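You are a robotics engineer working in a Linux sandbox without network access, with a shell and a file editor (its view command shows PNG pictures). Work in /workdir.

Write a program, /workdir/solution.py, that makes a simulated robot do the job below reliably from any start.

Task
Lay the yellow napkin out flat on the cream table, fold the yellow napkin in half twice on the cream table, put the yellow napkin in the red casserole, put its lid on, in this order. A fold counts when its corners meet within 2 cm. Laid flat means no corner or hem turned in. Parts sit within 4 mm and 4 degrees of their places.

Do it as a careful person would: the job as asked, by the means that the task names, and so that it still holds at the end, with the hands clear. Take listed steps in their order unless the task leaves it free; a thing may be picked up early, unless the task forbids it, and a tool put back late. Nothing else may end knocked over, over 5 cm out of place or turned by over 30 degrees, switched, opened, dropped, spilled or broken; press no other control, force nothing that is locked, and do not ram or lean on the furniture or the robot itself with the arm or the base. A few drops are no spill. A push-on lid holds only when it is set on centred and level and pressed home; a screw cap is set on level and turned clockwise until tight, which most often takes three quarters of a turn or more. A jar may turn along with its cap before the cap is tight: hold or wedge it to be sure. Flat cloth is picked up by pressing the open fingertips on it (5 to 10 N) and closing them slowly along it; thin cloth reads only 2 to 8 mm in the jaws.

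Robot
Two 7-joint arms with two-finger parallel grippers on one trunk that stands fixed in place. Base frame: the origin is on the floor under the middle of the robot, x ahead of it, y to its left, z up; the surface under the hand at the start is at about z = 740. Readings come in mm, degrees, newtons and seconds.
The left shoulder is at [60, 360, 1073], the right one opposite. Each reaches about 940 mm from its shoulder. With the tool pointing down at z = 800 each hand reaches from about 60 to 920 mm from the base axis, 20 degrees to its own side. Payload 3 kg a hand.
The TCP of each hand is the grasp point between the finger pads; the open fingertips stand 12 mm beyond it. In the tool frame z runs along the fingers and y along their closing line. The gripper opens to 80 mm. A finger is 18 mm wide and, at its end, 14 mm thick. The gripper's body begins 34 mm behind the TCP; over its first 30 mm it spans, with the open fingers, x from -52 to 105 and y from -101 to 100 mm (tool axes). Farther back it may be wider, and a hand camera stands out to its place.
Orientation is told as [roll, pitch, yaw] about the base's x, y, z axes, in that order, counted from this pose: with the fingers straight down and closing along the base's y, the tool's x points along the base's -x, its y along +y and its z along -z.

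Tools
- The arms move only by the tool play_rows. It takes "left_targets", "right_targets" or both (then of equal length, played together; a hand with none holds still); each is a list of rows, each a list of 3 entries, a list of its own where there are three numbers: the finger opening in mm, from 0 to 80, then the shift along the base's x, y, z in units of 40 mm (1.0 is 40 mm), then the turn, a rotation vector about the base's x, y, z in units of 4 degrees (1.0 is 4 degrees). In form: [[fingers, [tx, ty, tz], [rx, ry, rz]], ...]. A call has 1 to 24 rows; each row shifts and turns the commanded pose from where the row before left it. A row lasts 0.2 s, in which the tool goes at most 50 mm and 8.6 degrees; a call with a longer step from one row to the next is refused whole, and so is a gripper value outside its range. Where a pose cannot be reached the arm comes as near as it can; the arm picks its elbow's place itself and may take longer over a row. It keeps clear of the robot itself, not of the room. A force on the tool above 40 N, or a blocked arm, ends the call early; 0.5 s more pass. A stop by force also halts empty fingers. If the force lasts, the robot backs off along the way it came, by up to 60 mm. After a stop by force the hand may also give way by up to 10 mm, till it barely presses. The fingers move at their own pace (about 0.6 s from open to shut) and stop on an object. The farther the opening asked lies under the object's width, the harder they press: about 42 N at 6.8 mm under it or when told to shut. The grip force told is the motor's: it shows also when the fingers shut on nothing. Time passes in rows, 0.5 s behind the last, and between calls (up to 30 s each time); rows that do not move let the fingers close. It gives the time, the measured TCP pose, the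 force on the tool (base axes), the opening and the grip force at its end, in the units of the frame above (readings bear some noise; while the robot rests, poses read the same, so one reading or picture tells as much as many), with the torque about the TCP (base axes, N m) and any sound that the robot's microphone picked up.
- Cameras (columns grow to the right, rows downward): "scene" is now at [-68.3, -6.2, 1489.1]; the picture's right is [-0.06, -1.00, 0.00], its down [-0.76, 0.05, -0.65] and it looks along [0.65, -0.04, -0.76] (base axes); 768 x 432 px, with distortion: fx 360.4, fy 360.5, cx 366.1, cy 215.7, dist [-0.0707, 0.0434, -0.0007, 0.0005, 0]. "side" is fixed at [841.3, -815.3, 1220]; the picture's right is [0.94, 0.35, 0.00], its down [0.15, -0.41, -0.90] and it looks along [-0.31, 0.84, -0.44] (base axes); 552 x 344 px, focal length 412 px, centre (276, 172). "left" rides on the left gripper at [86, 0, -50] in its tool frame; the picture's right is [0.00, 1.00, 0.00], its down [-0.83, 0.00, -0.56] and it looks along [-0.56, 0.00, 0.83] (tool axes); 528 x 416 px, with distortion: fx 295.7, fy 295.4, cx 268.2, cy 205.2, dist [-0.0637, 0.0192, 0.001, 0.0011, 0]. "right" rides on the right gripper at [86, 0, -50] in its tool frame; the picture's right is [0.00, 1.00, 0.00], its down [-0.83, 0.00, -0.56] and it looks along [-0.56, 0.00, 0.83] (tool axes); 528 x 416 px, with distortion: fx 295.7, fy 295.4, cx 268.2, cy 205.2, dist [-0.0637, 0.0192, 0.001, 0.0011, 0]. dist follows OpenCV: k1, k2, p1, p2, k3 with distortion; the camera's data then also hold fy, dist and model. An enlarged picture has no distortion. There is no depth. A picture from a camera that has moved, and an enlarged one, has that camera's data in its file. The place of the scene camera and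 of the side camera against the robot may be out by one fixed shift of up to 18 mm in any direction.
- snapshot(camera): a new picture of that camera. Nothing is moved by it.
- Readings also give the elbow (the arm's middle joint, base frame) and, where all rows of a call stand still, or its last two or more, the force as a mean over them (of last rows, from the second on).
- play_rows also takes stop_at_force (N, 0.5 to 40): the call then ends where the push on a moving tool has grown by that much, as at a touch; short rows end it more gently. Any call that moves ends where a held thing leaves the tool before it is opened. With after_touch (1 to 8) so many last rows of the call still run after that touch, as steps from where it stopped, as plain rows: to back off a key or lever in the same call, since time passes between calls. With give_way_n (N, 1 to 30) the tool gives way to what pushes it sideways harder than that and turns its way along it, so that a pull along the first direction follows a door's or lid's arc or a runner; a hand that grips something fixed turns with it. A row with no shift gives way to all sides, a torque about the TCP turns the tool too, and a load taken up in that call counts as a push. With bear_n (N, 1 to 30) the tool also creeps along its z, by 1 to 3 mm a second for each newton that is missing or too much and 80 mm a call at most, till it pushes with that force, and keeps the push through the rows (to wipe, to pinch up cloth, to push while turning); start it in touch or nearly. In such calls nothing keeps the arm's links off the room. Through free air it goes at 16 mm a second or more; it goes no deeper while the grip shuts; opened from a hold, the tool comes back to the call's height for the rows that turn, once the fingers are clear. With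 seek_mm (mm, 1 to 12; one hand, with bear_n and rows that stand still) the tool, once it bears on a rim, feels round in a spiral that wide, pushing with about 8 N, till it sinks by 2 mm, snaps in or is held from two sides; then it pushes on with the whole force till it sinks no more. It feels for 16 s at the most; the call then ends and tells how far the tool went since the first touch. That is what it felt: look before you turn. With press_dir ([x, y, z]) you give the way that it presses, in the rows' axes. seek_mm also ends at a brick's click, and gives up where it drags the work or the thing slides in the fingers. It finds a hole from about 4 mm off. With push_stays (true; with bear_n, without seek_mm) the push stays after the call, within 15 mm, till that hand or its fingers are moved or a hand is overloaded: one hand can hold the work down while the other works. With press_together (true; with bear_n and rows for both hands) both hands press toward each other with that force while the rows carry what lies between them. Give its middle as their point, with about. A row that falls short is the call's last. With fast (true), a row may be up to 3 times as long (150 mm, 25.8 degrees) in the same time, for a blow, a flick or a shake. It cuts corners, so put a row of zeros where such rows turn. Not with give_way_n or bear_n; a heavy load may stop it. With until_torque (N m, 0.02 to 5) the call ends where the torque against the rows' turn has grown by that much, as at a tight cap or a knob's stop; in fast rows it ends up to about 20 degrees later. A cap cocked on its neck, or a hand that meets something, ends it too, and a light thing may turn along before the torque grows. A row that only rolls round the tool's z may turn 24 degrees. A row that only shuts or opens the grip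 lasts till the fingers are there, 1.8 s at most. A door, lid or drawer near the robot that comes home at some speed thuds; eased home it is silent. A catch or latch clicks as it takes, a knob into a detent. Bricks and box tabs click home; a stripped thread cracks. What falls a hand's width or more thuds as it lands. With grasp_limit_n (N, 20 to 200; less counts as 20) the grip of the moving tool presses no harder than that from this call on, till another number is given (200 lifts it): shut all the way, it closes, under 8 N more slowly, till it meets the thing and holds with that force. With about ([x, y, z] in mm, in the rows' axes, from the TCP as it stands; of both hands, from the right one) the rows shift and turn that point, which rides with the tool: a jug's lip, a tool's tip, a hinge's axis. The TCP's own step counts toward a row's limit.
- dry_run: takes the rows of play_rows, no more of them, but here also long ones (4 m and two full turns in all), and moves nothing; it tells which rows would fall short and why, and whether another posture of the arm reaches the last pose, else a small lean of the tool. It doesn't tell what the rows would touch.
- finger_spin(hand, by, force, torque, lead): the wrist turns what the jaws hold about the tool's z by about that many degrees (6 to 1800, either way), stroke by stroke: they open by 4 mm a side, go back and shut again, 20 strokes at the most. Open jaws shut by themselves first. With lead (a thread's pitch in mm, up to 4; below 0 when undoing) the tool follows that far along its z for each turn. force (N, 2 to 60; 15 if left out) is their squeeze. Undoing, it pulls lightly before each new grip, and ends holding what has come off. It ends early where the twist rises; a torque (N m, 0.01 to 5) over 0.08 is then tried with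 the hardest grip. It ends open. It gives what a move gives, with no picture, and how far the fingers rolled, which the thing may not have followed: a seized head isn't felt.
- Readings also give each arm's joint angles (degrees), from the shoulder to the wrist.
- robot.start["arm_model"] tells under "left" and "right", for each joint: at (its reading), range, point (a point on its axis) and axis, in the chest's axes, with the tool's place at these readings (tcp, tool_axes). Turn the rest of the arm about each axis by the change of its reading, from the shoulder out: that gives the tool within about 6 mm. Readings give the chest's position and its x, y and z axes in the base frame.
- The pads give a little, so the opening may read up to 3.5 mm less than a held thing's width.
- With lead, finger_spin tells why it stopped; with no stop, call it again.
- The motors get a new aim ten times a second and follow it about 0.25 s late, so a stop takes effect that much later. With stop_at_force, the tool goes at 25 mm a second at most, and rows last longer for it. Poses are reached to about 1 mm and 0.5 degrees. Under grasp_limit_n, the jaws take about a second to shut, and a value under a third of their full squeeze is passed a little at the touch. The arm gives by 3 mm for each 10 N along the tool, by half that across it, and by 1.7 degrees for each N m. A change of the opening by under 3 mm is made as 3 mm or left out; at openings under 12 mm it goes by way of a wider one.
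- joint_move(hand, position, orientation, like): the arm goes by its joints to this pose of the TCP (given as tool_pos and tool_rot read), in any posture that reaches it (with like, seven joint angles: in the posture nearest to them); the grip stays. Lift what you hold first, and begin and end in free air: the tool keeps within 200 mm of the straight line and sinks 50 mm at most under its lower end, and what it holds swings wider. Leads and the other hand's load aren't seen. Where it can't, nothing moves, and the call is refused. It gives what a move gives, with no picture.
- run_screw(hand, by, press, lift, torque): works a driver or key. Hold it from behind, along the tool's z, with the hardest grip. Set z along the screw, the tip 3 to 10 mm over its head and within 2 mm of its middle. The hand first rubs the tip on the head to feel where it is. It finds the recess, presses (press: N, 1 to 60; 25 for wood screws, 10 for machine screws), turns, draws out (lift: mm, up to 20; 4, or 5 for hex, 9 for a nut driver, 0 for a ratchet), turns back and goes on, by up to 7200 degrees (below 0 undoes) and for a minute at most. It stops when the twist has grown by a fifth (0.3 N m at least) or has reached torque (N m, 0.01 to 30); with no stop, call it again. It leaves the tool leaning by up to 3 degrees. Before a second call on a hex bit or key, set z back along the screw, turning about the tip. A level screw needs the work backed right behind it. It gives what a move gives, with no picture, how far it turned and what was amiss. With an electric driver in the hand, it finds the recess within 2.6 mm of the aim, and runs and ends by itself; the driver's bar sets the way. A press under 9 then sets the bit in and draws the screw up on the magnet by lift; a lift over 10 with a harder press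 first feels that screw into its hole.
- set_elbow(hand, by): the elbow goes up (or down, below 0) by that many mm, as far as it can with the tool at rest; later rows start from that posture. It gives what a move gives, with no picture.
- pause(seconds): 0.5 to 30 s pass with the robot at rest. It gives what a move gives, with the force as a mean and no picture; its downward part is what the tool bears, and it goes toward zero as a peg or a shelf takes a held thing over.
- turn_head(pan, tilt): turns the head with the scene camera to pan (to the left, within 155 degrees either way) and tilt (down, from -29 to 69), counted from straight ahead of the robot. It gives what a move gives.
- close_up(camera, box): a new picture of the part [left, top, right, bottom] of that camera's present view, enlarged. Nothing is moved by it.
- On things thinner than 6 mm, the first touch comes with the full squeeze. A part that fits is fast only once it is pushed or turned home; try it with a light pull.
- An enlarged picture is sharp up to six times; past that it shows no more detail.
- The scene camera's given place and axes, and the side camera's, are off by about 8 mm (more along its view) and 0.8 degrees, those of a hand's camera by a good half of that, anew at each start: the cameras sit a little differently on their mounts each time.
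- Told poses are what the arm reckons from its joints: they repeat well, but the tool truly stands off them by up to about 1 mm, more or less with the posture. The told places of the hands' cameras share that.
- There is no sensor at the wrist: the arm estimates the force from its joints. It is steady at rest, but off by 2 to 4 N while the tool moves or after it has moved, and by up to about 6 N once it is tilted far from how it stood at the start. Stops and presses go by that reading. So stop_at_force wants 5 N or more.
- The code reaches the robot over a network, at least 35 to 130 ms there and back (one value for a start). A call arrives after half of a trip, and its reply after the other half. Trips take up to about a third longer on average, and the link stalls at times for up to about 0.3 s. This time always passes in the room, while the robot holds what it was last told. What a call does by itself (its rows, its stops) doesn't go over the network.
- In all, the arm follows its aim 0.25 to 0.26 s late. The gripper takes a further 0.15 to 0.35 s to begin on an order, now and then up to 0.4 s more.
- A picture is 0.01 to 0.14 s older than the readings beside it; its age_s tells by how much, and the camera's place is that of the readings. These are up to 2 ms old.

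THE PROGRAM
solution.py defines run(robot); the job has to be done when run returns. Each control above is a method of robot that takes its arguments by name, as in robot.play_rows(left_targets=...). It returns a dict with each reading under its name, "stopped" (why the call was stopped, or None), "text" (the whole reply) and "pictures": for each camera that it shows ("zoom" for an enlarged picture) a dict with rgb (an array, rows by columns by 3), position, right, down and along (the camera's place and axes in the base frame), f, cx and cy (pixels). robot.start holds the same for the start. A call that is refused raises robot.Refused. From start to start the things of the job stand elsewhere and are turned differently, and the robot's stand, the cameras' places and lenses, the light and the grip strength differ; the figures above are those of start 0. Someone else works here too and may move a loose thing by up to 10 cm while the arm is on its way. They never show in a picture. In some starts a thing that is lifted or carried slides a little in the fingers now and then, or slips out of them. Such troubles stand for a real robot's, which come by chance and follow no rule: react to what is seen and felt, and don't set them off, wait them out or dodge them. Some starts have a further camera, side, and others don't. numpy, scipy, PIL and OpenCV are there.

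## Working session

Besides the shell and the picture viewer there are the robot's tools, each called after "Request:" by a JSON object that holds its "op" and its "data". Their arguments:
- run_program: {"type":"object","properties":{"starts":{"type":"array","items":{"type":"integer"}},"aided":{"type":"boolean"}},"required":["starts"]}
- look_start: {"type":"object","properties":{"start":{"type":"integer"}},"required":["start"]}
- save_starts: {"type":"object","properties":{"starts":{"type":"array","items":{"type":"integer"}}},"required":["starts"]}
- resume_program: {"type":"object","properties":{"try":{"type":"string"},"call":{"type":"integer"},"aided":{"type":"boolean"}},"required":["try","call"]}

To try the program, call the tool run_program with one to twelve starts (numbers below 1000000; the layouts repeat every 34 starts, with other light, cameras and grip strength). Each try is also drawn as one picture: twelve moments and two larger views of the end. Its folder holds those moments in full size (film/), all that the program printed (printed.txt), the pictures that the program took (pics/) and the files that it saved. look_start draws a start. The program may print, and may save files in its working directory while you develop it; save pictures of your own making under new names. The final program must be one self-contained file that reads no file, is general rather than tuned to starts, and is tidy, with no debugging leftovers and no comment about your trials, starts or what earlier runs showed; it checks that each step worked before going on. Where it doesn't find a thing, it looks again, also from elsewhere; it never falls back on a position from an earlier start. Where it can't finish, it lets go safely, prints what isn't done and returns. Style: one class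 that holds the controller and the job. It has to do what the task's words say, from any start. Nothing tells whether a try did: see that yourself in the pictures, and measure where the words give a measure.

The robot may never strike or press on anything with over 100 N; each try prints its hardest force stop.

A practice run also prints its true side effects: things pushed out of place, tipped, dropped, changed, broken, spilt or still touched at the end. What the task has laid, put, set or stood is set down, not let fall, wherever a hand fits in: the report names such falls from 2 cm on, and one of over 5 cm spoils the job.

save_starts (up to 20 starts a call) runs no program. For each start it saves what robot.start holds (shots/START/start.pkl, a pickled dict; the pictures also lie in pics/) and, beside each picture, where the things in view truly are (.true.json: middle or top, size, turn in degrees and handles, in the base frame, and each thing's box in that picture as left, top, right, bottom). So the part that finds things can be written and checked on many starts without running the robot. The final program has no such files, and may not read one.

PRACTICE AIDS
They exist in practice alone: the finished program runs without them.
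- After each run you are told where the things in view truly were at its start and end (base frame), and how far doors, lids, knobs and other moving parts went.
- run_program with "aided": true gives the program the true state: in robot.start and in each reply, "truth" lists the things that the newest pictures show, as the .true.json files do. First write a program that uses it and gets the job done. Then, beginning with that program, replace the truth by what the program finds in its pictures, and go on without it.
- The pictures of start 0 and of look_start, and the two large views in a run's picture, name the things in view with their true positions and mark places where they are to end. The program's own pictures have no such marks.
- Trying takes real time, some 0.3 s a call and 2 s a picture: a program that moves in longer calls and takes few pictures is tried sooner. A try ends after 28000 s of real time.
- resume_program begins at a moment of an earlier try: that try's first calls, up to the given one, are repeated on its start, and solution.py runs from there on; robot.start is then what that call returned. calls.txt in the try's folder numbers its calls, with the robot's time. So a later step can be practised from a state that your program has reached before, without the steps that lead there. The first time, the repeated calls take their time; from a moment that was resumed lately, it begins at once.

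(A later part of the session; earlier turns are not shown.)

```bash
cd /workdir; cat src/b_job.py
```

```text
# ---------------------------------------------------------------- the job

class NapkinJob:
    """Drives the two arms through the job. A step that does not work raises RuntimeError."""

    def __init__(self, robot):
        self.robot = robot
        self.reading = robot.start
        self.opening = {hand: 80.0 for hand in HANDS}
        self.mount = {camera: np.zeros(6) for camera in HANDS + ("scene",)}
        self.pot = None
        self.pot_yaw = 0.0
        self.edge = None
        self.line = None
        self.napkin = None

    # ------------------------------------------------------------ moving

    def position(self, hand):
        return np.array(self.reading[hand + "_tool_pos"], float)

    def rotation(self, hand):
        return Rotation.from_euler("xyz", self.reading[hand + "_tool_rot"], degrees=True)

    def gap(self, hand):
        return self.reading[hand + "_finger_gap"]

    def holds_cloth(self, hand):
        return self.opening[hand] == 0 and self.gap(hand) > 0.8

    def play(self, rows, **options):
        """Plays each hand's rows; False if they ended at a touch that was asked for."""
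        for first in range(0, len(next(iter(rows.values()))), 24):
            targets = {hand + "_targets": part[first:first + 24] for hand, part in rows.items()}
            self.reading = self.robot.play_rows(**targets, **options)
            if self.reading["stopped"] and "stop_at_force" in options:
                return False
            if self.reading["stopped"]:
                raise RuntimeError(self.reading["stopped"])
            if "short by" in self.reading["text"]:
                raise RuntimeError("a pose was out of reach")
        return True

    def move(self, ways, step=40.0, turn=8.0, **options):
        """Takes the hands along their ways together. A waypoint is (point, rotation, opening),
        where None or a missing entry keeps what is."""
        rows = {hand: [] for hand in ways}
        last = {hand: (self.position(hand), self.rotation(hand)) for hand in ways}
        wanted = {hand: self.rotation(hand) for hand in ways}
        for waypoints in zip(*ways.values()):
            legs = {}
            for hand, waypoint in zip(ways, waypoints):
                point, rotation, opening = (tuple(waypoint) + (None, None))[:3]
                point = last[hand][0] if point is None else np.array(point, float)
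                wanted[hand] = wanted[hand] if rotation is None else rotation
                rotation = within_reach(hand, point, wanted[hand])
                self.opening[hand] = self.opening[hand] if opening is None else float(opening)
                legs[hand] = point - last[hand][0], (rotation * last[hand][1].inv()).as_rotvec(degrees=True)
                last[hand] = point, rotation
            count = max(1, *(int(np.ceil(max(np.linalg.norm(shift) / step, np.linalg.norm(spin) / turn) - 1e-6))
                             for shift, spin in legs.values()))
            for hand, (shift, spin) in legs.items():
                rows[hand] += [[self.opening[hand], (shift / count / 40).tolist(), (spin / count / 4).tolist()]] * count
        return self.play(rows, **options)

    def go(self, hand, *waypoints, **options):
        return self.move({hand: waypoints}, **options)

    def carry(self, stations, step=25.0):
        """Moves both hands through stations, each a waypoint for either hand."""
        self.move({hand: [station[hand] for station in stations] for hand in HANDS}, step=step)

    def grip(self, hands, openings, **options):
        """Takes the fingers through the openings while the hands stand still."""
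        for hand in hands:
            self.opening[hand] = float(openings[-1])
        self.play({hand: [[float(opening), [0, 0, 0], [0, 0, 0]] for opening in openings] for hand in hands}, **options)

    def wait(self, seconds):
        self.reading = self.robot.pause(seconds=seconds)

    def park(self, *hands):
        """Raises the hands, takes them out of each other's way and sets their elbows upright."""
        ways = {hand: [(at(self.position(hand), max(self.position(hand)[2], 900)),), (PARK[hand], turned(), 80)]
                for hand in hands if np.linalg.norm(self.position(hand) - PARK[hand]) > 5}
        if ways:
            self.move(ways)
        for hand in ways:
            sideways = heading(bearing(PARK[hand] - SHOULDER[hand]) + 90)
            if abs((self.reading[hand + "_elbow"] - SHOULDER[hand]) @ sideways) > 70:
                self.reading = self.robot.set_elbow(hand=hand, by=150)

    # ------------------------------------------------------------ looking

    def picture(self, camera):
        shot = self.robot.snapshot(camera=camera)["pictures"][camera]
        return remounted(with_colours(shot), self.mount[camera])

    def look(self, hand, target, height, yaw=0.0):
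        """A picture of the target from that high over it, as straight down as the arm reaches."""
        for tilt in np.arange(CLEAR_VIEW_LEAN, -30, -2):
            rotation = turned(yaw) * turned(0, tilt)
            eye = target + height * (UP - np.tan(np.radians(CLEAR_VIEW_LEAN - tilt)) * heading(yaw))
            point = eye - rotation.apply(CAMERA_OFFSET)
            if stretch(hand, point, rotation) < 680:
                break
        here = self.position(hand)
        self.go(hand, (at(here, max(here[2], min(point[2], 880))),), (point, rotation, 80))
        return self.picture(hand)

    def search(self, name, find):
        """Looks for a thing with the head's camera and then with the hands' until find(view) gives it."""
        self.park(*HANDS)
        for pan in (None, 0, 35, -35):
            if pan is not None:
                self.reading = self.robot.turn_head(pan=pan, tilt=52)
            found = find(self.picture("scene"))
            if found is not None:
                return found
        for hand, places in (("left", (700, 350, 50)), ("right", (-400, -100))):
            for y in places:
                for x in (420, 720):
                    found = find(self.look(hand, np.array([x, y, TABLE_Z]), 450))
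                    if found is not None:
                        self.park(hand)
                        return found
            self.park(hand)
        raise RuntimeError(f"the {name} is nowhere to be seen")

    def sight_rim(self, hand, shift, height, yaw):
        """Looks at the casserole from above, notes its place and gives the view and the rim's pixels."""
        for _ in range(3):
            view = self.look(hand, self.pot + shift, height, yaw)
            square = seek_square(view, RIM_Z, hollow=True)
            for reach in (16, 11):
                pixels = square and rim_pixels(view, *square, reach)
                square = None if pixels is None else fit_rim([(view, pixels)], *square, free_mount=False)[:2]
            if square:
                self.pot, self.pot_yaw = square
                return view, pixels
            self.pot, self.pot_yaw = self.search("casserole", lambda view: seek_square(view, RIM_Z, hollow=True))
        raise RuntimeError("the casserole's rim is not clear to see")

    def calibrate(self, hand):
        """Finds how the hand's camera sits on its mount, from four views of the casserole's rim."""
        for _ in range(3):
            sightings = [self.sight_rim(hand, np.array([0, y, 0]), height, yaw)
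                         for y, height, yaw in ((60, 320, -55), (-60, 270, -55), (-60, 320, 55), (60, 270, 55))]
            middle, yaw, mount, misfit = fit_rim(sightings, self.pot, self.pot_yaw, free_mount=True)
            if misfit < 1.5:
                self.pot, self.pot_yaw, self.mount[hand] = middle, yaw, mount
                return
        raise RuntimeError("the views of the casserole do not agree")

    def survey(self):
        """Finds the casserole and the table's edge, and chooses the free place to work at."""
        self.pot, self.pot_yaw = self.search("casserole", lambda view: seek_square(view, RIM_Z, hollow=True))
        self.calibrate("right")
        self.park("right")
        self.calibrate("left")
        self.line = max(275.0, self.pot[1] + 230)
        for x, y in ((370, 640), (330, 500), (450, 640)):
            self.edge = table_edge(self.look("left", np.array([x, y, TABLE_Z]), 330), y)
            if self.edge is not None:
                self.edge += 5
                return
        raise RuntimeError("the table's edge is not to be seen")

    def find_napkin(self):
        def middle(view):
            outline, _ = napkin_outline(view)
            if outline is not None and area(outline) > 4000 and np.abs(outline[:, :2]).max() < 1300:
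                return box_around(outline)[0]
            return None

        self.napkin = self.search("napkin", middle)

    def see_napkin(self, height):
        """The view and the outline of the whole napkin, seen from straight above it."""
        for _ in range(4):
            hand, other = HANDS if self.napkin[1] > self.pot[1] else HANDS[::-1]
            self.park(other)
            view = self.look(hand, self.napkin, height)
            outline, whole = napkin_outline(view)
            if outline is None:
                self.find_napkin()
                continue
            aimed, self.napkin = self.napkin, box_around(outline)[0]
            if whole and span(aimed, self.napkin) < 0.2 * height:
                return view, outline
            height = min(height + (0 if whole else 40), 480)
        raise RuntimeError("the napkin is not in view")

    # ------------------------------------------------------------ handling cloth

    def pinch(self, spots, gap, force):
        """Presses the open fingertips on the cloth and closes them; gives the hands that caught none."""
        def station(z):
            return {hand: (at(point, z), turned(yaw), gap) for hand, (point, yaw) in spots.items()}

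        over = min(TABLE_Z + 100, max(TABLE_Z + 40, *(self.position(hand)[2] for hand in spots)))
        self.move({hand: [station(z)[hand] for z in (over, TABLE_Z + 29)] for hand in spots})
        self.move({hand: [station(TABLE_Z + 17)[hand]] for hand in spots})
        self.grip(spots, [gap] * 3, bear_n=force)
        try:
            self.grip(spots, list(range(gap - 6, 11, -6)) + [0, 0], bear_n=force)
        except RuntimeError as stop:
            print("The pinch was stopped:", stop)
        self.move({hand: [station(TABLE_Z + 28)[hand][:2]] for hand in spots}, step=15)
        return [hand for hand in spots if not self.holds_cloth(hand)]

    def pinch_up(self, hand, point, yaw, gap):
        """Pinches the cloth at the point with one hand, a little wider and harder after a miss."""
        for attempt in range(2):
            if not self.pinch({hand: (point, yaw)}, gap + 6 * attempt, 7 + 2 * attempt):
                return True
            self.go(hand, (at(point, TABLE_Z + 40), None, gap))
        return False

    def unpinch(self, strokes):
        """Presses the pinched ridge on the table and opens the fingers so that they smooth it out.
        A stroke is (opening, direction in which one finger spreads, pull that follows)."""
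        self.move({hand: [(at(self.position(hand), TABLE_Z + 16),)] for hand in strokes})
        self.grip(strokes, [0] * 3, bear_n=4)
        self.move({hand: [(self.position(hand) + out * gap * k / 8, None, gap * k / 4) for k in (1, 2, 3, 4)]
                   + [(self.position(hand) + out * gap / 2 + pull,)] for hand, (gap, out, pull) in strokes.items()},
                  step=8, bear_n=4)

    def pull_taut(self, most, force, slack):
        """Draws the left hand away until the cloth between the hands is taut; gives their distance."""
        away = heading(bearing(self.position("left") - self.position("right")))
        self.go("left", (self.position("left") + away * most,), step=5, stop_at_force=force)
        self.go("left", (self.position("left") - away * slack,))
        self.check_holding(*HANDS)
        return span(self.position("left"), self.position("right"))

    def check_holding(self, *hands):
        for hand in hands:
            if not self.holds_cloth(hand):
                raise RuntimeError(f"the {hand} hand does not hold the napkin")

    def slide(self, point, yaw, way, gap):
        """Slides the folded napkin over the table under the left hand's open fingertips."""
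        self.go("left", (at(point, TABLE_Z + 110), turned(yaw), gap), (at(point, TABLE_Z + 30),),
                (at(point, TABLE_Z + 18),))
        self.grip(["left"], [gap] * 3, bear_n=5.5)
        for place, yaw in way:
            self.go("left", (at(place, self.position("left")[2]), turned(yaw)), step=20, turn=4, bear_n=5.5)
        self.go("left", (at(self.position("left"), TABLE_Z + 60),))

    def take_overhang(self, y):
        """Lifts what hangs over the table's near edge on the left hand's lower finger and grips it."""
        rotation = turned(90, -75)
        axis = fingers(rotation)

        def lower_tip_at(x, z, opening=80):
            tip = np.array([self.edge + x, y, TABLE_Z + z])
            return tip - FINGERTIP * axis + np.cross(axis, heading(90)) * opening / 2, rotation, opening

        self.go("left", ([self.edge + 90, y, 900], turned(90), 80), lower_tip_at(-45, 40),
                lower_tip_at(-60, -50), lower_tip_at(-9, -50), step=30)
        self.go("left", lower_tip_at(-9, -20), lower_tip_at(-9, 2, 56), step=8)
        self.go("left", *[lower_tip_at(-9, 2, opening) for opening in [48, 40, 32, 24, 16, 0, 0, 0]], step=30)
        self.check_holding("left")

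    def lay_down(self, hand, yaw):
        """Draws the hanging napkin on to the free table toward the robot and lets go of it there."""
        here, x = self.position(hand), self.edge + 70
        self.go(hand, (at(here, max(here[2], 1000)),), ([450, (here[1] + self.line) / 2, 1220], turned(yaw)),
                ([x + 260, self.line, 1160],), ([x + 250, self.line, 1060],), ([x + 150, self.line, 900],),
                ([x + 30, self.line, 785],), ([x, self.line, TABLE_Z + 24],), step=30)
        self.go(hand, (None, None, 30), (None,), ([x - 15, self.line, TABLE_Z + 70],), step=15)
        self.napkin = np.array([x + 130, self.line, CLOTH_Z])

    # ------------------------------------------------------------ laying the napkin flat

    def pick_corner(self):
        """The right hand pinches up one of the napkin's corners; the left fetches it if it lies too far."""
        for _ in range(5):
            view, outline = self.see_napkin(420)
            choices = []
            for corner in outline_corners(view, outline):
                inward = wrap(bearing(corner["onward"] + corner["back"]), 360, 75)
                spot = corner["point"] + heading(inward) * 33 + heading(inward + 90) * 4
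                hand = "right" if spot[1] < self.line + 35 and -25 < inward < 200 else "left"
                merit = 2 * (corner["real"] > REAL) + (hand == "right") + corner["real"] / 4 - spot[0] / 1000
                if spot[0] > self.edge + 20 and span(spot, self.pot) > 150:
                    choices.append((merit, hand, spot, inward - 90 if hand == "right" else wrap(inward - 90, 360, -30)))
            if not choices:
                raise RuntimeError("the napkin shows no corner to take")
            _, hand, spot, yaw = max(choices, key=lambda choice: choice[0])
            self.park("left" if hand == "right" else "right")
            if self.pinch_up(hand, spot, yaw, 36):
                if hand == "right":
                    return
                self.lay_down("left", -90)
        raise RuntimeError("no corner could be pinched")

    def take_hanging_tip(self):
        """The right hand lets the napkin hang and the left takes its lowest tip; gives the length between."""
        hook, level = np.array([520.0, -60.0, 1310.0]), Rotation.from_euler("yz", [-80, -90], degrees=True)
        self.park("left")
        here = self.position("right")
        self.move({"right": [(at(here, max(800, here[2])),), ([520, here[1] * 0.7, 1150],), (hook, turned())],
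                   "left": [(None,), ([540, 420, 1050], turned(-90), 80), ([600, 260, 990], level)]})
        for _ in range(3):
            eyes, directions = [], []
            for x in (600, 470):
                self.go("left", ([x, 170, 980], level, 80))
                self.wait(0.5)
                view = self.picture("left")
                eyes.append(view["eye"])
                directions.append(hanging_tip(view))
            self.check_holding("right")
            if any(direction is None for direction in directions):
                continue
            tip, miss = meeting_point(eyes, directions)
            if miss > 8 or span(tip, hook) > 150 or tip[2] > hook[2] - 180:
                continue
            spot = tip + 22 * UP + 4 * fingers(level)
            self.go("left", (spot - 80 * fingers(level),), (spot,), step=30)
            self.grip(["left"], [0, 0])
            if self.holds_cloth("left"):
                return float(np.linalg.norm(tip - self.position("right")))
            self.go("left", (None, None, 80), (spot - 120 * fingers(level),))
        raise RuntimeError("the hanging napkin's tip could not be taken")

    def lay_triangle(self, width):
        """Lays the napkin down from two opposite corners, so that a third one points away; gives that one."""
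        x, y = self.edge + 80, self.line
        way = [(x + 275, 1060), (x + 265, 1010), (x + 190, 940), (x + 50, 790), (x, TABLE_Z + 24)]
        half_level = Rotation.from_euler("yz", [-45, -90], degrees=True)
        self.move({"left": [([500, self.position("left")[1] + 150, 1030], half_level),
                            ([480, 40 + width / 2, 1100], turned(-90))] + [([a, y + width, z],) for a, z in way],
                   "right": [([500, -90, 1220],), ([480, 40 - width / 2, 1100], turned())]
                   + [([a, y, z],) for a, z in way]}, step=35)
        self.grip(["left"], [36, 36])
        self.napkin = np.array([x + 80, y + 190, CLOTH_Z])
        view = self.look("left", self.napkin, 380)
        outline, _ = napkin_outline(view)
        held = self.position("right")
        for corner in [] if outline is None else outline_corners(view, outline):
            hem = corner["point"] - held
            if corner["real"] > REAL and abs(span(corner["point"], held) - 265) < 30 \
                    and hem[0] > 100 and hem @ corner["back"] < -200:
                return corner
        return None

    def spread(self, corner):
        """Holds the napkin by one hem, wipes the rest over the table's edge and draws it on to the table."""
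        V = self.V
        spot = corner["point"] + V["a"] * corner["back"] + V["b"] * corner["onward"]
        if not self.pinch_up("left", spot, wrap(bearing(corner["back"]) + V["yaw"], 360, -90), V["gap"]):
            return False
        y, far = self.line, max(525.0, self.edge + 245)
        self.move({"left": [(at(spot, 850),), ([450, y + 215, 1050], turned(-90 + V['yaw']))],
                   "right": [(self.position("right") + 90 * UP,), ([450, y, 1050], turned(45))]}, step=30)
        width = self.pull_taut(50, 6, 2)

        def station(x, z, tilt):
            return {"left": ([x, y + width, z], turned(-90 + V['yaw'], tilt * V['t'])), "right": ([x, y, z], turned(45, 0.6 * max(tilt, 0)))}

        self.carry([station(self.edge - 35, 1050, 45)])
        self.wait(0.5)
        self.carry([station(self.edge - 35, 900, 45), station(self.edge + 40, 890, 35), station(far - 40, 805, 0),
                    station(far - 15, 785, -25), station(far, 775, -25)])
        self.carry([station(far, 764, -25), station(far + 4, 759, 0)], step=10)
        self.unpinch({"left": (V["gap"], heading(V["yaw"]), np.array([25, V["py"], 0])), "right": (36, heading(-45), np.array([25, -4, 0]))})
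        self.napkin = np.array([far - 70, y + 120, CLOTH_Z])
        self.move({hand: [(self.position(hand) + 80 * UP,)] for hand in HANDS})
        self.park("right")
        return True

    def lay_flat(self):
        self.pick_corner()
        for _ in range(3):
            length = self.take_hanging_tip()
            if length < 350:
                raise RuntimeError("the napkin does not hang open")
            corner = self.lay_triangle(length - 22)
            if corner is not None and self.spread(corner):
                return
        raise RuntimeError("no second corner came free")

    # ------------------------------------------------------------ folding

    def first_fold(self):
        """Lifts the flat napkin by its middle stripe and lays it down with one half on the other."""
        for attempt in range(3):
            view, outline = self.see_napkin(400)
            corners = flat_corners(view, outline)
            if corners is None:
                raise RuntimeError("the napkin does not lie flat")
            right, left = corners[:2].mean(axis=0), corners[2:].mean(axis=0)
            yaw = bearing(left - right)
            spots = {"right": (right + 25 * heading(yaw), yaw), "left": (left - 25 * heading(yaw), yaw - 180)}
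            self.carry([{hand: (at(point, 900) + 30 * heading(turn + 180), turned(turn))
                         for hand, (point, turn) in spots.items()}], step=40)
            missed = self.pinch(spots, 56, 6 + attempt)
            if not missed:
                break
            self.unpinch({hand: (56, np.zeros(3), np.zeros(3)) for hand in HANDS})
            self.move({hand: [(self.position(hand) + 80 * UP,)] for hand in HANDS})
            self.park("right")
        else:
            raise RuntimeError("the flat napkin could not be pinched")
        width = span(spots["left"][0], spots["right"][0])

        def station(x, z, tilt):
            return {"left": ([self.edge + x, self.line + width, z], turned(-90, tilt)),
                    "right": ([self.edge + x, self.line, z], turned(90, tilt))}

        self.carry([{hand: (at(point, 850),) for hand, (point, _) in spots.items()}, station(150, 935, 10)])
        width = self.pull_taut(25, 5, 3)
        self.carry([station(-15, 935, 45), station(-15, 830, 45), station(50, 815, 40), station(130, 785, 25),
                    station(190, 764, 15)])
        self.check_holding(*HANDS)
        self.move({hand: [(None, None, 24), (None,), (self.position(hand) + [22, 0, 12],),
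                          (self.position(hand) + [22, 0, 60],)] for hand in HANDS}, step=15)
        self.park("right")
        self.napkin = np.array([self.edge + 140, self.line + 120, CLOTH_Z])

    def second_fold(self):
        """Slides one end of the strip over the table's edge, takes it there and lays it on the other end."""
        y, overhang = 680.0, 33.0
        _, outline = self.see_napkin(330)
        corners, yaw = box_corners(outline, 0)
        self.note("strip", corners)
        hems = corners[[0, 3]].mean(axis=0)
        self.slide(hems + 68 * heading(yaw) + 20 * heading(yaw + 90), yaw,
                   [([self.edge + 230, y - 90], 55), ([self.edge + 170, y], 90), ([self.edge - overhang + 125, y], 90)], 80)
        self.napkin = np.array([self.edge - overhang + NAPKIN / 2, y, CLOTH_Z])
        for attempt in range(4):
            _, outline = self.see_napkin(350)
            corners, _ = box_corners(outline, 0)
            self.note("turned", corners)
            near, far = corners[:2]
            yaw = bearing(far - near)
            if abs(yaw) < 3 and abs(self.edge + NAPKIN - far[0] - overhang) < 4:
                break
            self.slide(far - 146 * heading(yaw) + 68 * heading(yaw + 90), yaw + 90,
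                       [([self.edge - overhang + 144, y], 90)], 80)
        self.take_overhang(near[1] + 62)
        start, end = self.edge - 5, far[0] - overhang - 3
        arc = []
        for share in np.arange(1, 9) / 8:
            rotation = turned(90, -75 + 105 * share)
            tip = np.array([start + (end - start) * (1 - np.cos(np.pi * share)) / 2, near[1] + 62 + (far - near)[1] * share,
                            CLOTH_Z + 20 * share + 0.4 * (end - start) * np.sin(np.pi * share)])
            arc.append((tip - FINGERTIP * fingers(rotation), rotation))
        self.go("left", *arc, step=20)
        self.check_holding("left")
        here = self.position("left")
        self.go("left", (None, None, 16), (None,), (here + [40, 0, 5],), (here + [45, 0, 60],), step=12)
        self.napkin = np.array([far[0] - 70, y, CLOTH_Z])

    # ------------------------------------------------------------ the casserole

    def stow(self):
        """Takes the folded napkin by its four corners together and lays it in the casserole."""
        y, overhang = 680.0, 40.0
        _, outline = self.see_napkin(280)
        corners, yaw = box_corners(outline, 0)
        self.note("square", corners)
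        self.slide(corners[1] + 88 * heading(yaw + 135), yaw + 90,
                   [([self.edge + 150, y], 30), ([self.edge + 120, y], -45), ([self.edge - overhang + 88, y], -45)], 50)
        self.napkin = np.array([self.edge + 60, y, CLOTH_Z])
        _, outline = self.see_napkin(300)
        corners, yaw = box_corners(outline, 45)
        self.note("diamond", corners)
        self.take_overhang(outline[outline[:, 0] < self.edge - 12, 1].mean())
        here, yaw = self.position("left"), self.pot_yaw + 45

        def over_pot(back, z):
            return at(self.pot + back * heading(yaw + 90), z), turned(yaw)

        self.go("left", (here + [30, 0, 60], turned(90, -55)), ([self.edge + 110, here[1], 900], turned(90, -15)),
                ([470, 500, 1000], turned(45)), over_pot(97, 1000), step=25)
        self.wait(1)
        self.check_holding("left")
        self.go("left", over_pot(97, 930), over_pot(89, 913), over_pot(47, 869), over_pot(-7, 802), over_pot(-38, 783),
                step=15)
        self.go("left", (None, None, 16), (None,), over_pot(-84, 783), over_pot(-84, 850), step=12)
        self.note("in", self.look("left", self.pot, 270))

    def see_lid(self, hand, guess):
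        """The middle of the lid's plate and its rotation, seen from above; None if it is not there."""
        view = self.look(hand, guess, 320)
        square = seek_square(view, guess[2], hollow=False)
        return square and fit_lid(view, *square)

    def put_lid_on(self):
        hand = "left"
        self.sight_rim(hand, np.zeros(3), 270, 0)
        guess, _ = self.search("lid", lambda view: seek_square(view, TABLE_Z + LID_PLATE, hollow=False))
        middle, turn = self.see_lid(hand, guess)
        self.note("lid", (middle, turn))
        twist = wrap(self.pot_yaw - turn.as_euler("zyx", degrees=True)[0], 90)
        knob = at(middle, TABLE_Z + LID_GRIP)
        rotation = within_reach(hand, knob, turned(-twist / 2))
        self.go(hand, (knob + 70 * UP, rotation, 64), (knob + 30 * UP,))
        self.go(hand, (knob,), step=20)
        self.grip([hand], [0, 0, 0])
        rotation = turned(twist) * rotation
        seated = RIM_Z - LID_SINK + LID_GRIP
        self.go(hand, (at(knob, seated + 32),), step=20)
        self.go(hand, (at(self.pot, seated + 32), rotation), step=25)
        self.go(hand, (at(self.pot, seated + 15),))
        self.go(hand, (at(self.pot, seated - 10),), step=5, stop_at_force=8)
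        self.grip([hand], [60, 60])
        self.go(hand, (self.position(hand) + 70 * UP,))
        self.note("on", self.see_lid(hand, at(self.pot, RIM_Z - LID_SINK + LID_PLATE)))
        self.park(hand)

    V = dict(a=20, b=30, yaw=0, gap=44, t=1, py=0)

    def note(self, tag, value):
        pass

    def run(self):
        self.survey()
        self.find_napkin()
        self.lay_flat()
        self.first_fold()
        self.second_fold()
        self.stow()
        self.put_lid_on()


def run(robot):
    NapkinJob(robot).run()
```

```bash
cd /workdir; cat src/dev.py; cat tools/lg.sh; cat tools/pv.py; cat tools/mont.py; ls runs 2>/dev/null | tail; ls | head -50
```

```text
# ================================================================ development only
import pickle, traceback, sys, builtins
np.set_printoptions(precision=1, suppress=True, linewidth=200)
_log = open('log.txt', 'w')
def print(*a): builtins.print(*a, file=_log, flush=True)
class Spy:
    def __init__(s, robot): s.r = robot; s.start = robot.start; s.Refused = robot.Refused; s.truth = {}; s.t = 0; s.n = 0; s.keep(robot.start)
    def keep(s, o):
        t = o.get('truth')
        if t: s.truth.update({x['name']: x for x in (t['things'] if isinstance(t, dict) else t)})
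        s.t = o.get('t', s.t)
    def __getattr__(s, name):
        def call(**k):
            o = getattr(s.r, name)(**k); s.n += 1; s.keep(o)
            if o.get('stopped') and 'stop_at_force' not in k: print('STOP', s.n, round(s.t), o['stopped'][:150])
            if 'short by' in o.get('text', ''): print('SHORT', s.n, [l for l in o['text'].split('\n') if 'short by' in l][0][-110:], np.round(o['left_joint angles']), np.round(o['right_joint angles']))
            return o
        return call
def _oc(job):
    n = job.robot.truth.get('yellow napkin')
    return None if n is None else np.array(n['own_corners'], float)
def _state(job):
    n = job.robot.truth.get('yellow napkin')
    if n is None: return ''
    oc = _oc(job); D = np.linalg.norm(oc[:, None] - oc[None], axis=2)
    return f"open {n['lies_open']} top {n['top_z']:.0f} pair {np.sort(D + 999 * np.eye(4), 1)[:, 0].max():.0f} all {D.max():.0f} oc {oc.astype(int).tolist()}"
class Dev(NapkinJob):
    k = 0
    def picture(s, camera):
        v = super().picture(camera); s.k += 1
        f = sys._getframe(1); names = []
        while f and len(names) < 8:
            if f.f_code.co_name not in ('look', 'wrapped', 'see_napkin', '<listcomp>', 'picture'): names.append(f.f_code.co_name)
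            f = f.f_back
        tag = names[0]
        if tag != 'sight_rim' or SAVE_ALL:
            pickle.dump(({a: b for a, b in v.items() if a not in ('light', 'yellow', 'red')}, list(s.robot.truth.values())), open(f'v{s.k:02d}_{tag}_{camera}.pkl', 'wb'))
        if tag not in ('sight_rim', 'search', 'survey', 'see_lid'): print(f'  pic {s.k} call {s.robot.n} {tag}', _state(s))
        return v
    def note(s, tag, value):
        if isinstance(value, np.ndarray): print('  note', tag, value[:, :2].round().astype(int).tolist(), np.linalg.norm(value - np.roll(value, -1, 0), axis=1).round())
        elif isinstance(value, tuple): print('  note', tag, value[0], value[1].as_euler('zyx', degrees=True), s.robot.truth.get('red casserole lid'))
def _wrap(name):
    inner = getattr(NapkinJob, name)
    def wrapped(s, *a, **k):
        try: r = inner(s, *a, **k)
        except Exception as e:
            if not getattr(e, 'seen', 0): print('FAIL', name, s.robot.n, round(s.robot.t), repr(e)[:160]); e.seen = 1
            raise
        extra = ''
        if name in ('calibrate', 'survey'): extra = f"pot {s.pot} {s.pot_yaw:.1f} true {s.robot.truth.get('hot box', {}).get('top')} edge {s.edge} mount {s.mount[a[0]] if a else ''}"
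        if name in ('pinch', 'take_overhang', 'take_hanging_tip', 'pull_taut'): extra = f"gaps {s.gap('left')} {s.gap('right')} L {s.position('left')} R {s.position('right')}"
        if name in JOINTS: extra += f" q {np.round(s.reading['left_joint angles']).astype(int).tolist()} {np.round(s.reading['right_joint angles']).astype(int).tolist()}"
        if name == 'survey': print('STATE', repr(dict(mount={k: v.round(3).tolist() for k, v in s.mount.items()}, pot=s.pot.round(2).tolist(), pot_yaw=round(float(s.pot_yaw), 2), edge=float(s.edge), line=float(s.line))))
        print(name, s.robot.n, round(s.robot.t), '' if r is None or isinstance(r, dict) else r, extra)
        return r
    setattr(Dev, name, wrapped)
for _n in 'calibrate survey lay_down let_go pinch pull_taut take_overhang take_hanging_tip pick_corner lay_triangle spread lay_flat first_fold second_fold stow put_lid_on'.split():
    if hasattr(NapkinJob, _n): _wrap(_n)
SAVE_ALL = False
JOINTS = ('take_hanging_tip', 'spread', 'first_fold', 'second_fold', 'stow')
def restore(job, st):
    job.mount = {k: np.array(v) for k, v in st['mount'].items()}; job.pot = np.array(st['pot']); job.pot_yaw = st['pot_yaw']; job.edge = st['edge']; job.line = st['line']
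    if 'left_tool_pos' not in job.reading: job.wait(0.5)
    for h in HANDS: job.opening[h] = 0.0 if job.reading[h + '_grasp_force'] > 5 else min(80.0, float(round(job.gap(h))))
    print('STATE', st)
def run(robot):
    job = Dev(Spy(robot))
    try: DEV(job)
    except Exception: print('EXC', traceback.format_exc()[-600:])
def DEV(job): job.run()
#!/bin/bash
# lg.sh RUN "exclude pattern" width
for d in $(ls -d /workdir/runs/$1_* | sort -V); do echo == ${d##*_}; grep -vE "^(  File|    |Traceback|Runtime|EXC|$)|${2:-^zzz}" $d/log.txt | cut -c1-${3:-150}; done
# pv.py out cols half files... : calibrated top views with outline, corners and truth
import sys,glob,pickle; sys.path.insert(0,'/workdir/tools')
exec(open('/workdir/src/a_head.py').read())
from mont import mont
np.set_printoptions(precision=1,suppress=True,linewidth=200)
def load(f):
    p,t=pickle.load(open(f,'rb')); return with_colours(p),{x['name']:x for x in t}
def topview(f,half=230,n=400,raw=False):
    v,t=load(f); o,w=napkin_outline(v)
    if raw or o is None: return np.ascontiguousarray(v['rgb'][...,::-1])
    c=box_around(o)[0]; g=np.linspace(half,-half,n); uv=project(v,level_grid(c[0]+g,c[1]+g,742.)).astype(np.float32)
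    im=cv2.remap(np.ascontiguousarray(v['rgb'][...,::-1]),uv[...,0],uv[...,1],cv2.INTER_CUBIC)
    P=lambda q:(int((half-(q[1]-c[1]))*n/2/half),int((half-(q[0]-c[0]))*n/2/half))
    for q in o[::9]: cv2.circle(im,P(q),0,(0,255,0),1)
    for k in outline_corners(v,o): cv2.putText(im,'%.2f'%k['real'],(P(k['point'])[0]-15,P(k['point'])[1]+16),0,0.45,(0,0,0),1)
    for i,q in enumerate(t.get('yellow napkin',{}).get('own_corners',[])): cv2.circle(im,P(q),3,(255,0,0),1); cv2.putText(im,str(i),P(q),0,0.5,(255,0,0),1)
    return im
if __name__=='__main__':
    fs=sys.argv[3:]; cols=int(sys.argv[1]); half=float(sys.argv[2])
    cv2.imwrite('/workdir/view/m0.png',mont([topview(f,half,raw=half==0) for f in fs],cols,min(400,1800//cols),[f.split('/')[-2].replace('start','')+' '+f.split('/')[-1][:11] for f in fs]))
import sys, cv2, numpy as np
def mont(ims, cols, w=None, labels=None):
    if w is None: w=ims[0].shape[1]
    out=[]
    for i,im in enumerate(ims):
        h=int(round(im.shape[0]*w/im.shape[1]))
        im=cv2.resize(im,(w,h),interpolation=cv2.INTER_AREA).copy()
        if labels: cv2.putText(im,str(labels[i]),(4,16),0,0.55,(0,255,0),2)
        out.append(im)
    H=max(o.shape[0] for o in out)
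    out=[np.vstack([o,np.zeros((H-o.shape[0],w,3),np.uint8)]) for o in out]
    while len(out)%cols: out.append(np.zeros((H,w,3),np.uint8))
    return np.vstack([np.hstack(out[i:i+cols]) for i in range(0,len(out),cols)])
if __name__=='__main__':
    o,cols,w=sys.argv[1],int(sys.argv[2]),int(sys.argv[3])
    fs=sys.argv[4:]
    cv2.imwrite(o,mont([cv2.imread(f) for f in fs],cols,w,[f.split('/')[-1][:-4] for f in fs]))
071_start103
071_start104
071_start105
071_start106
072_start101
072_start102
072_start103
072_start104
072_start105
072_start106
exp
pics
runs
shots
solution.py
src
start0
tools
view
```

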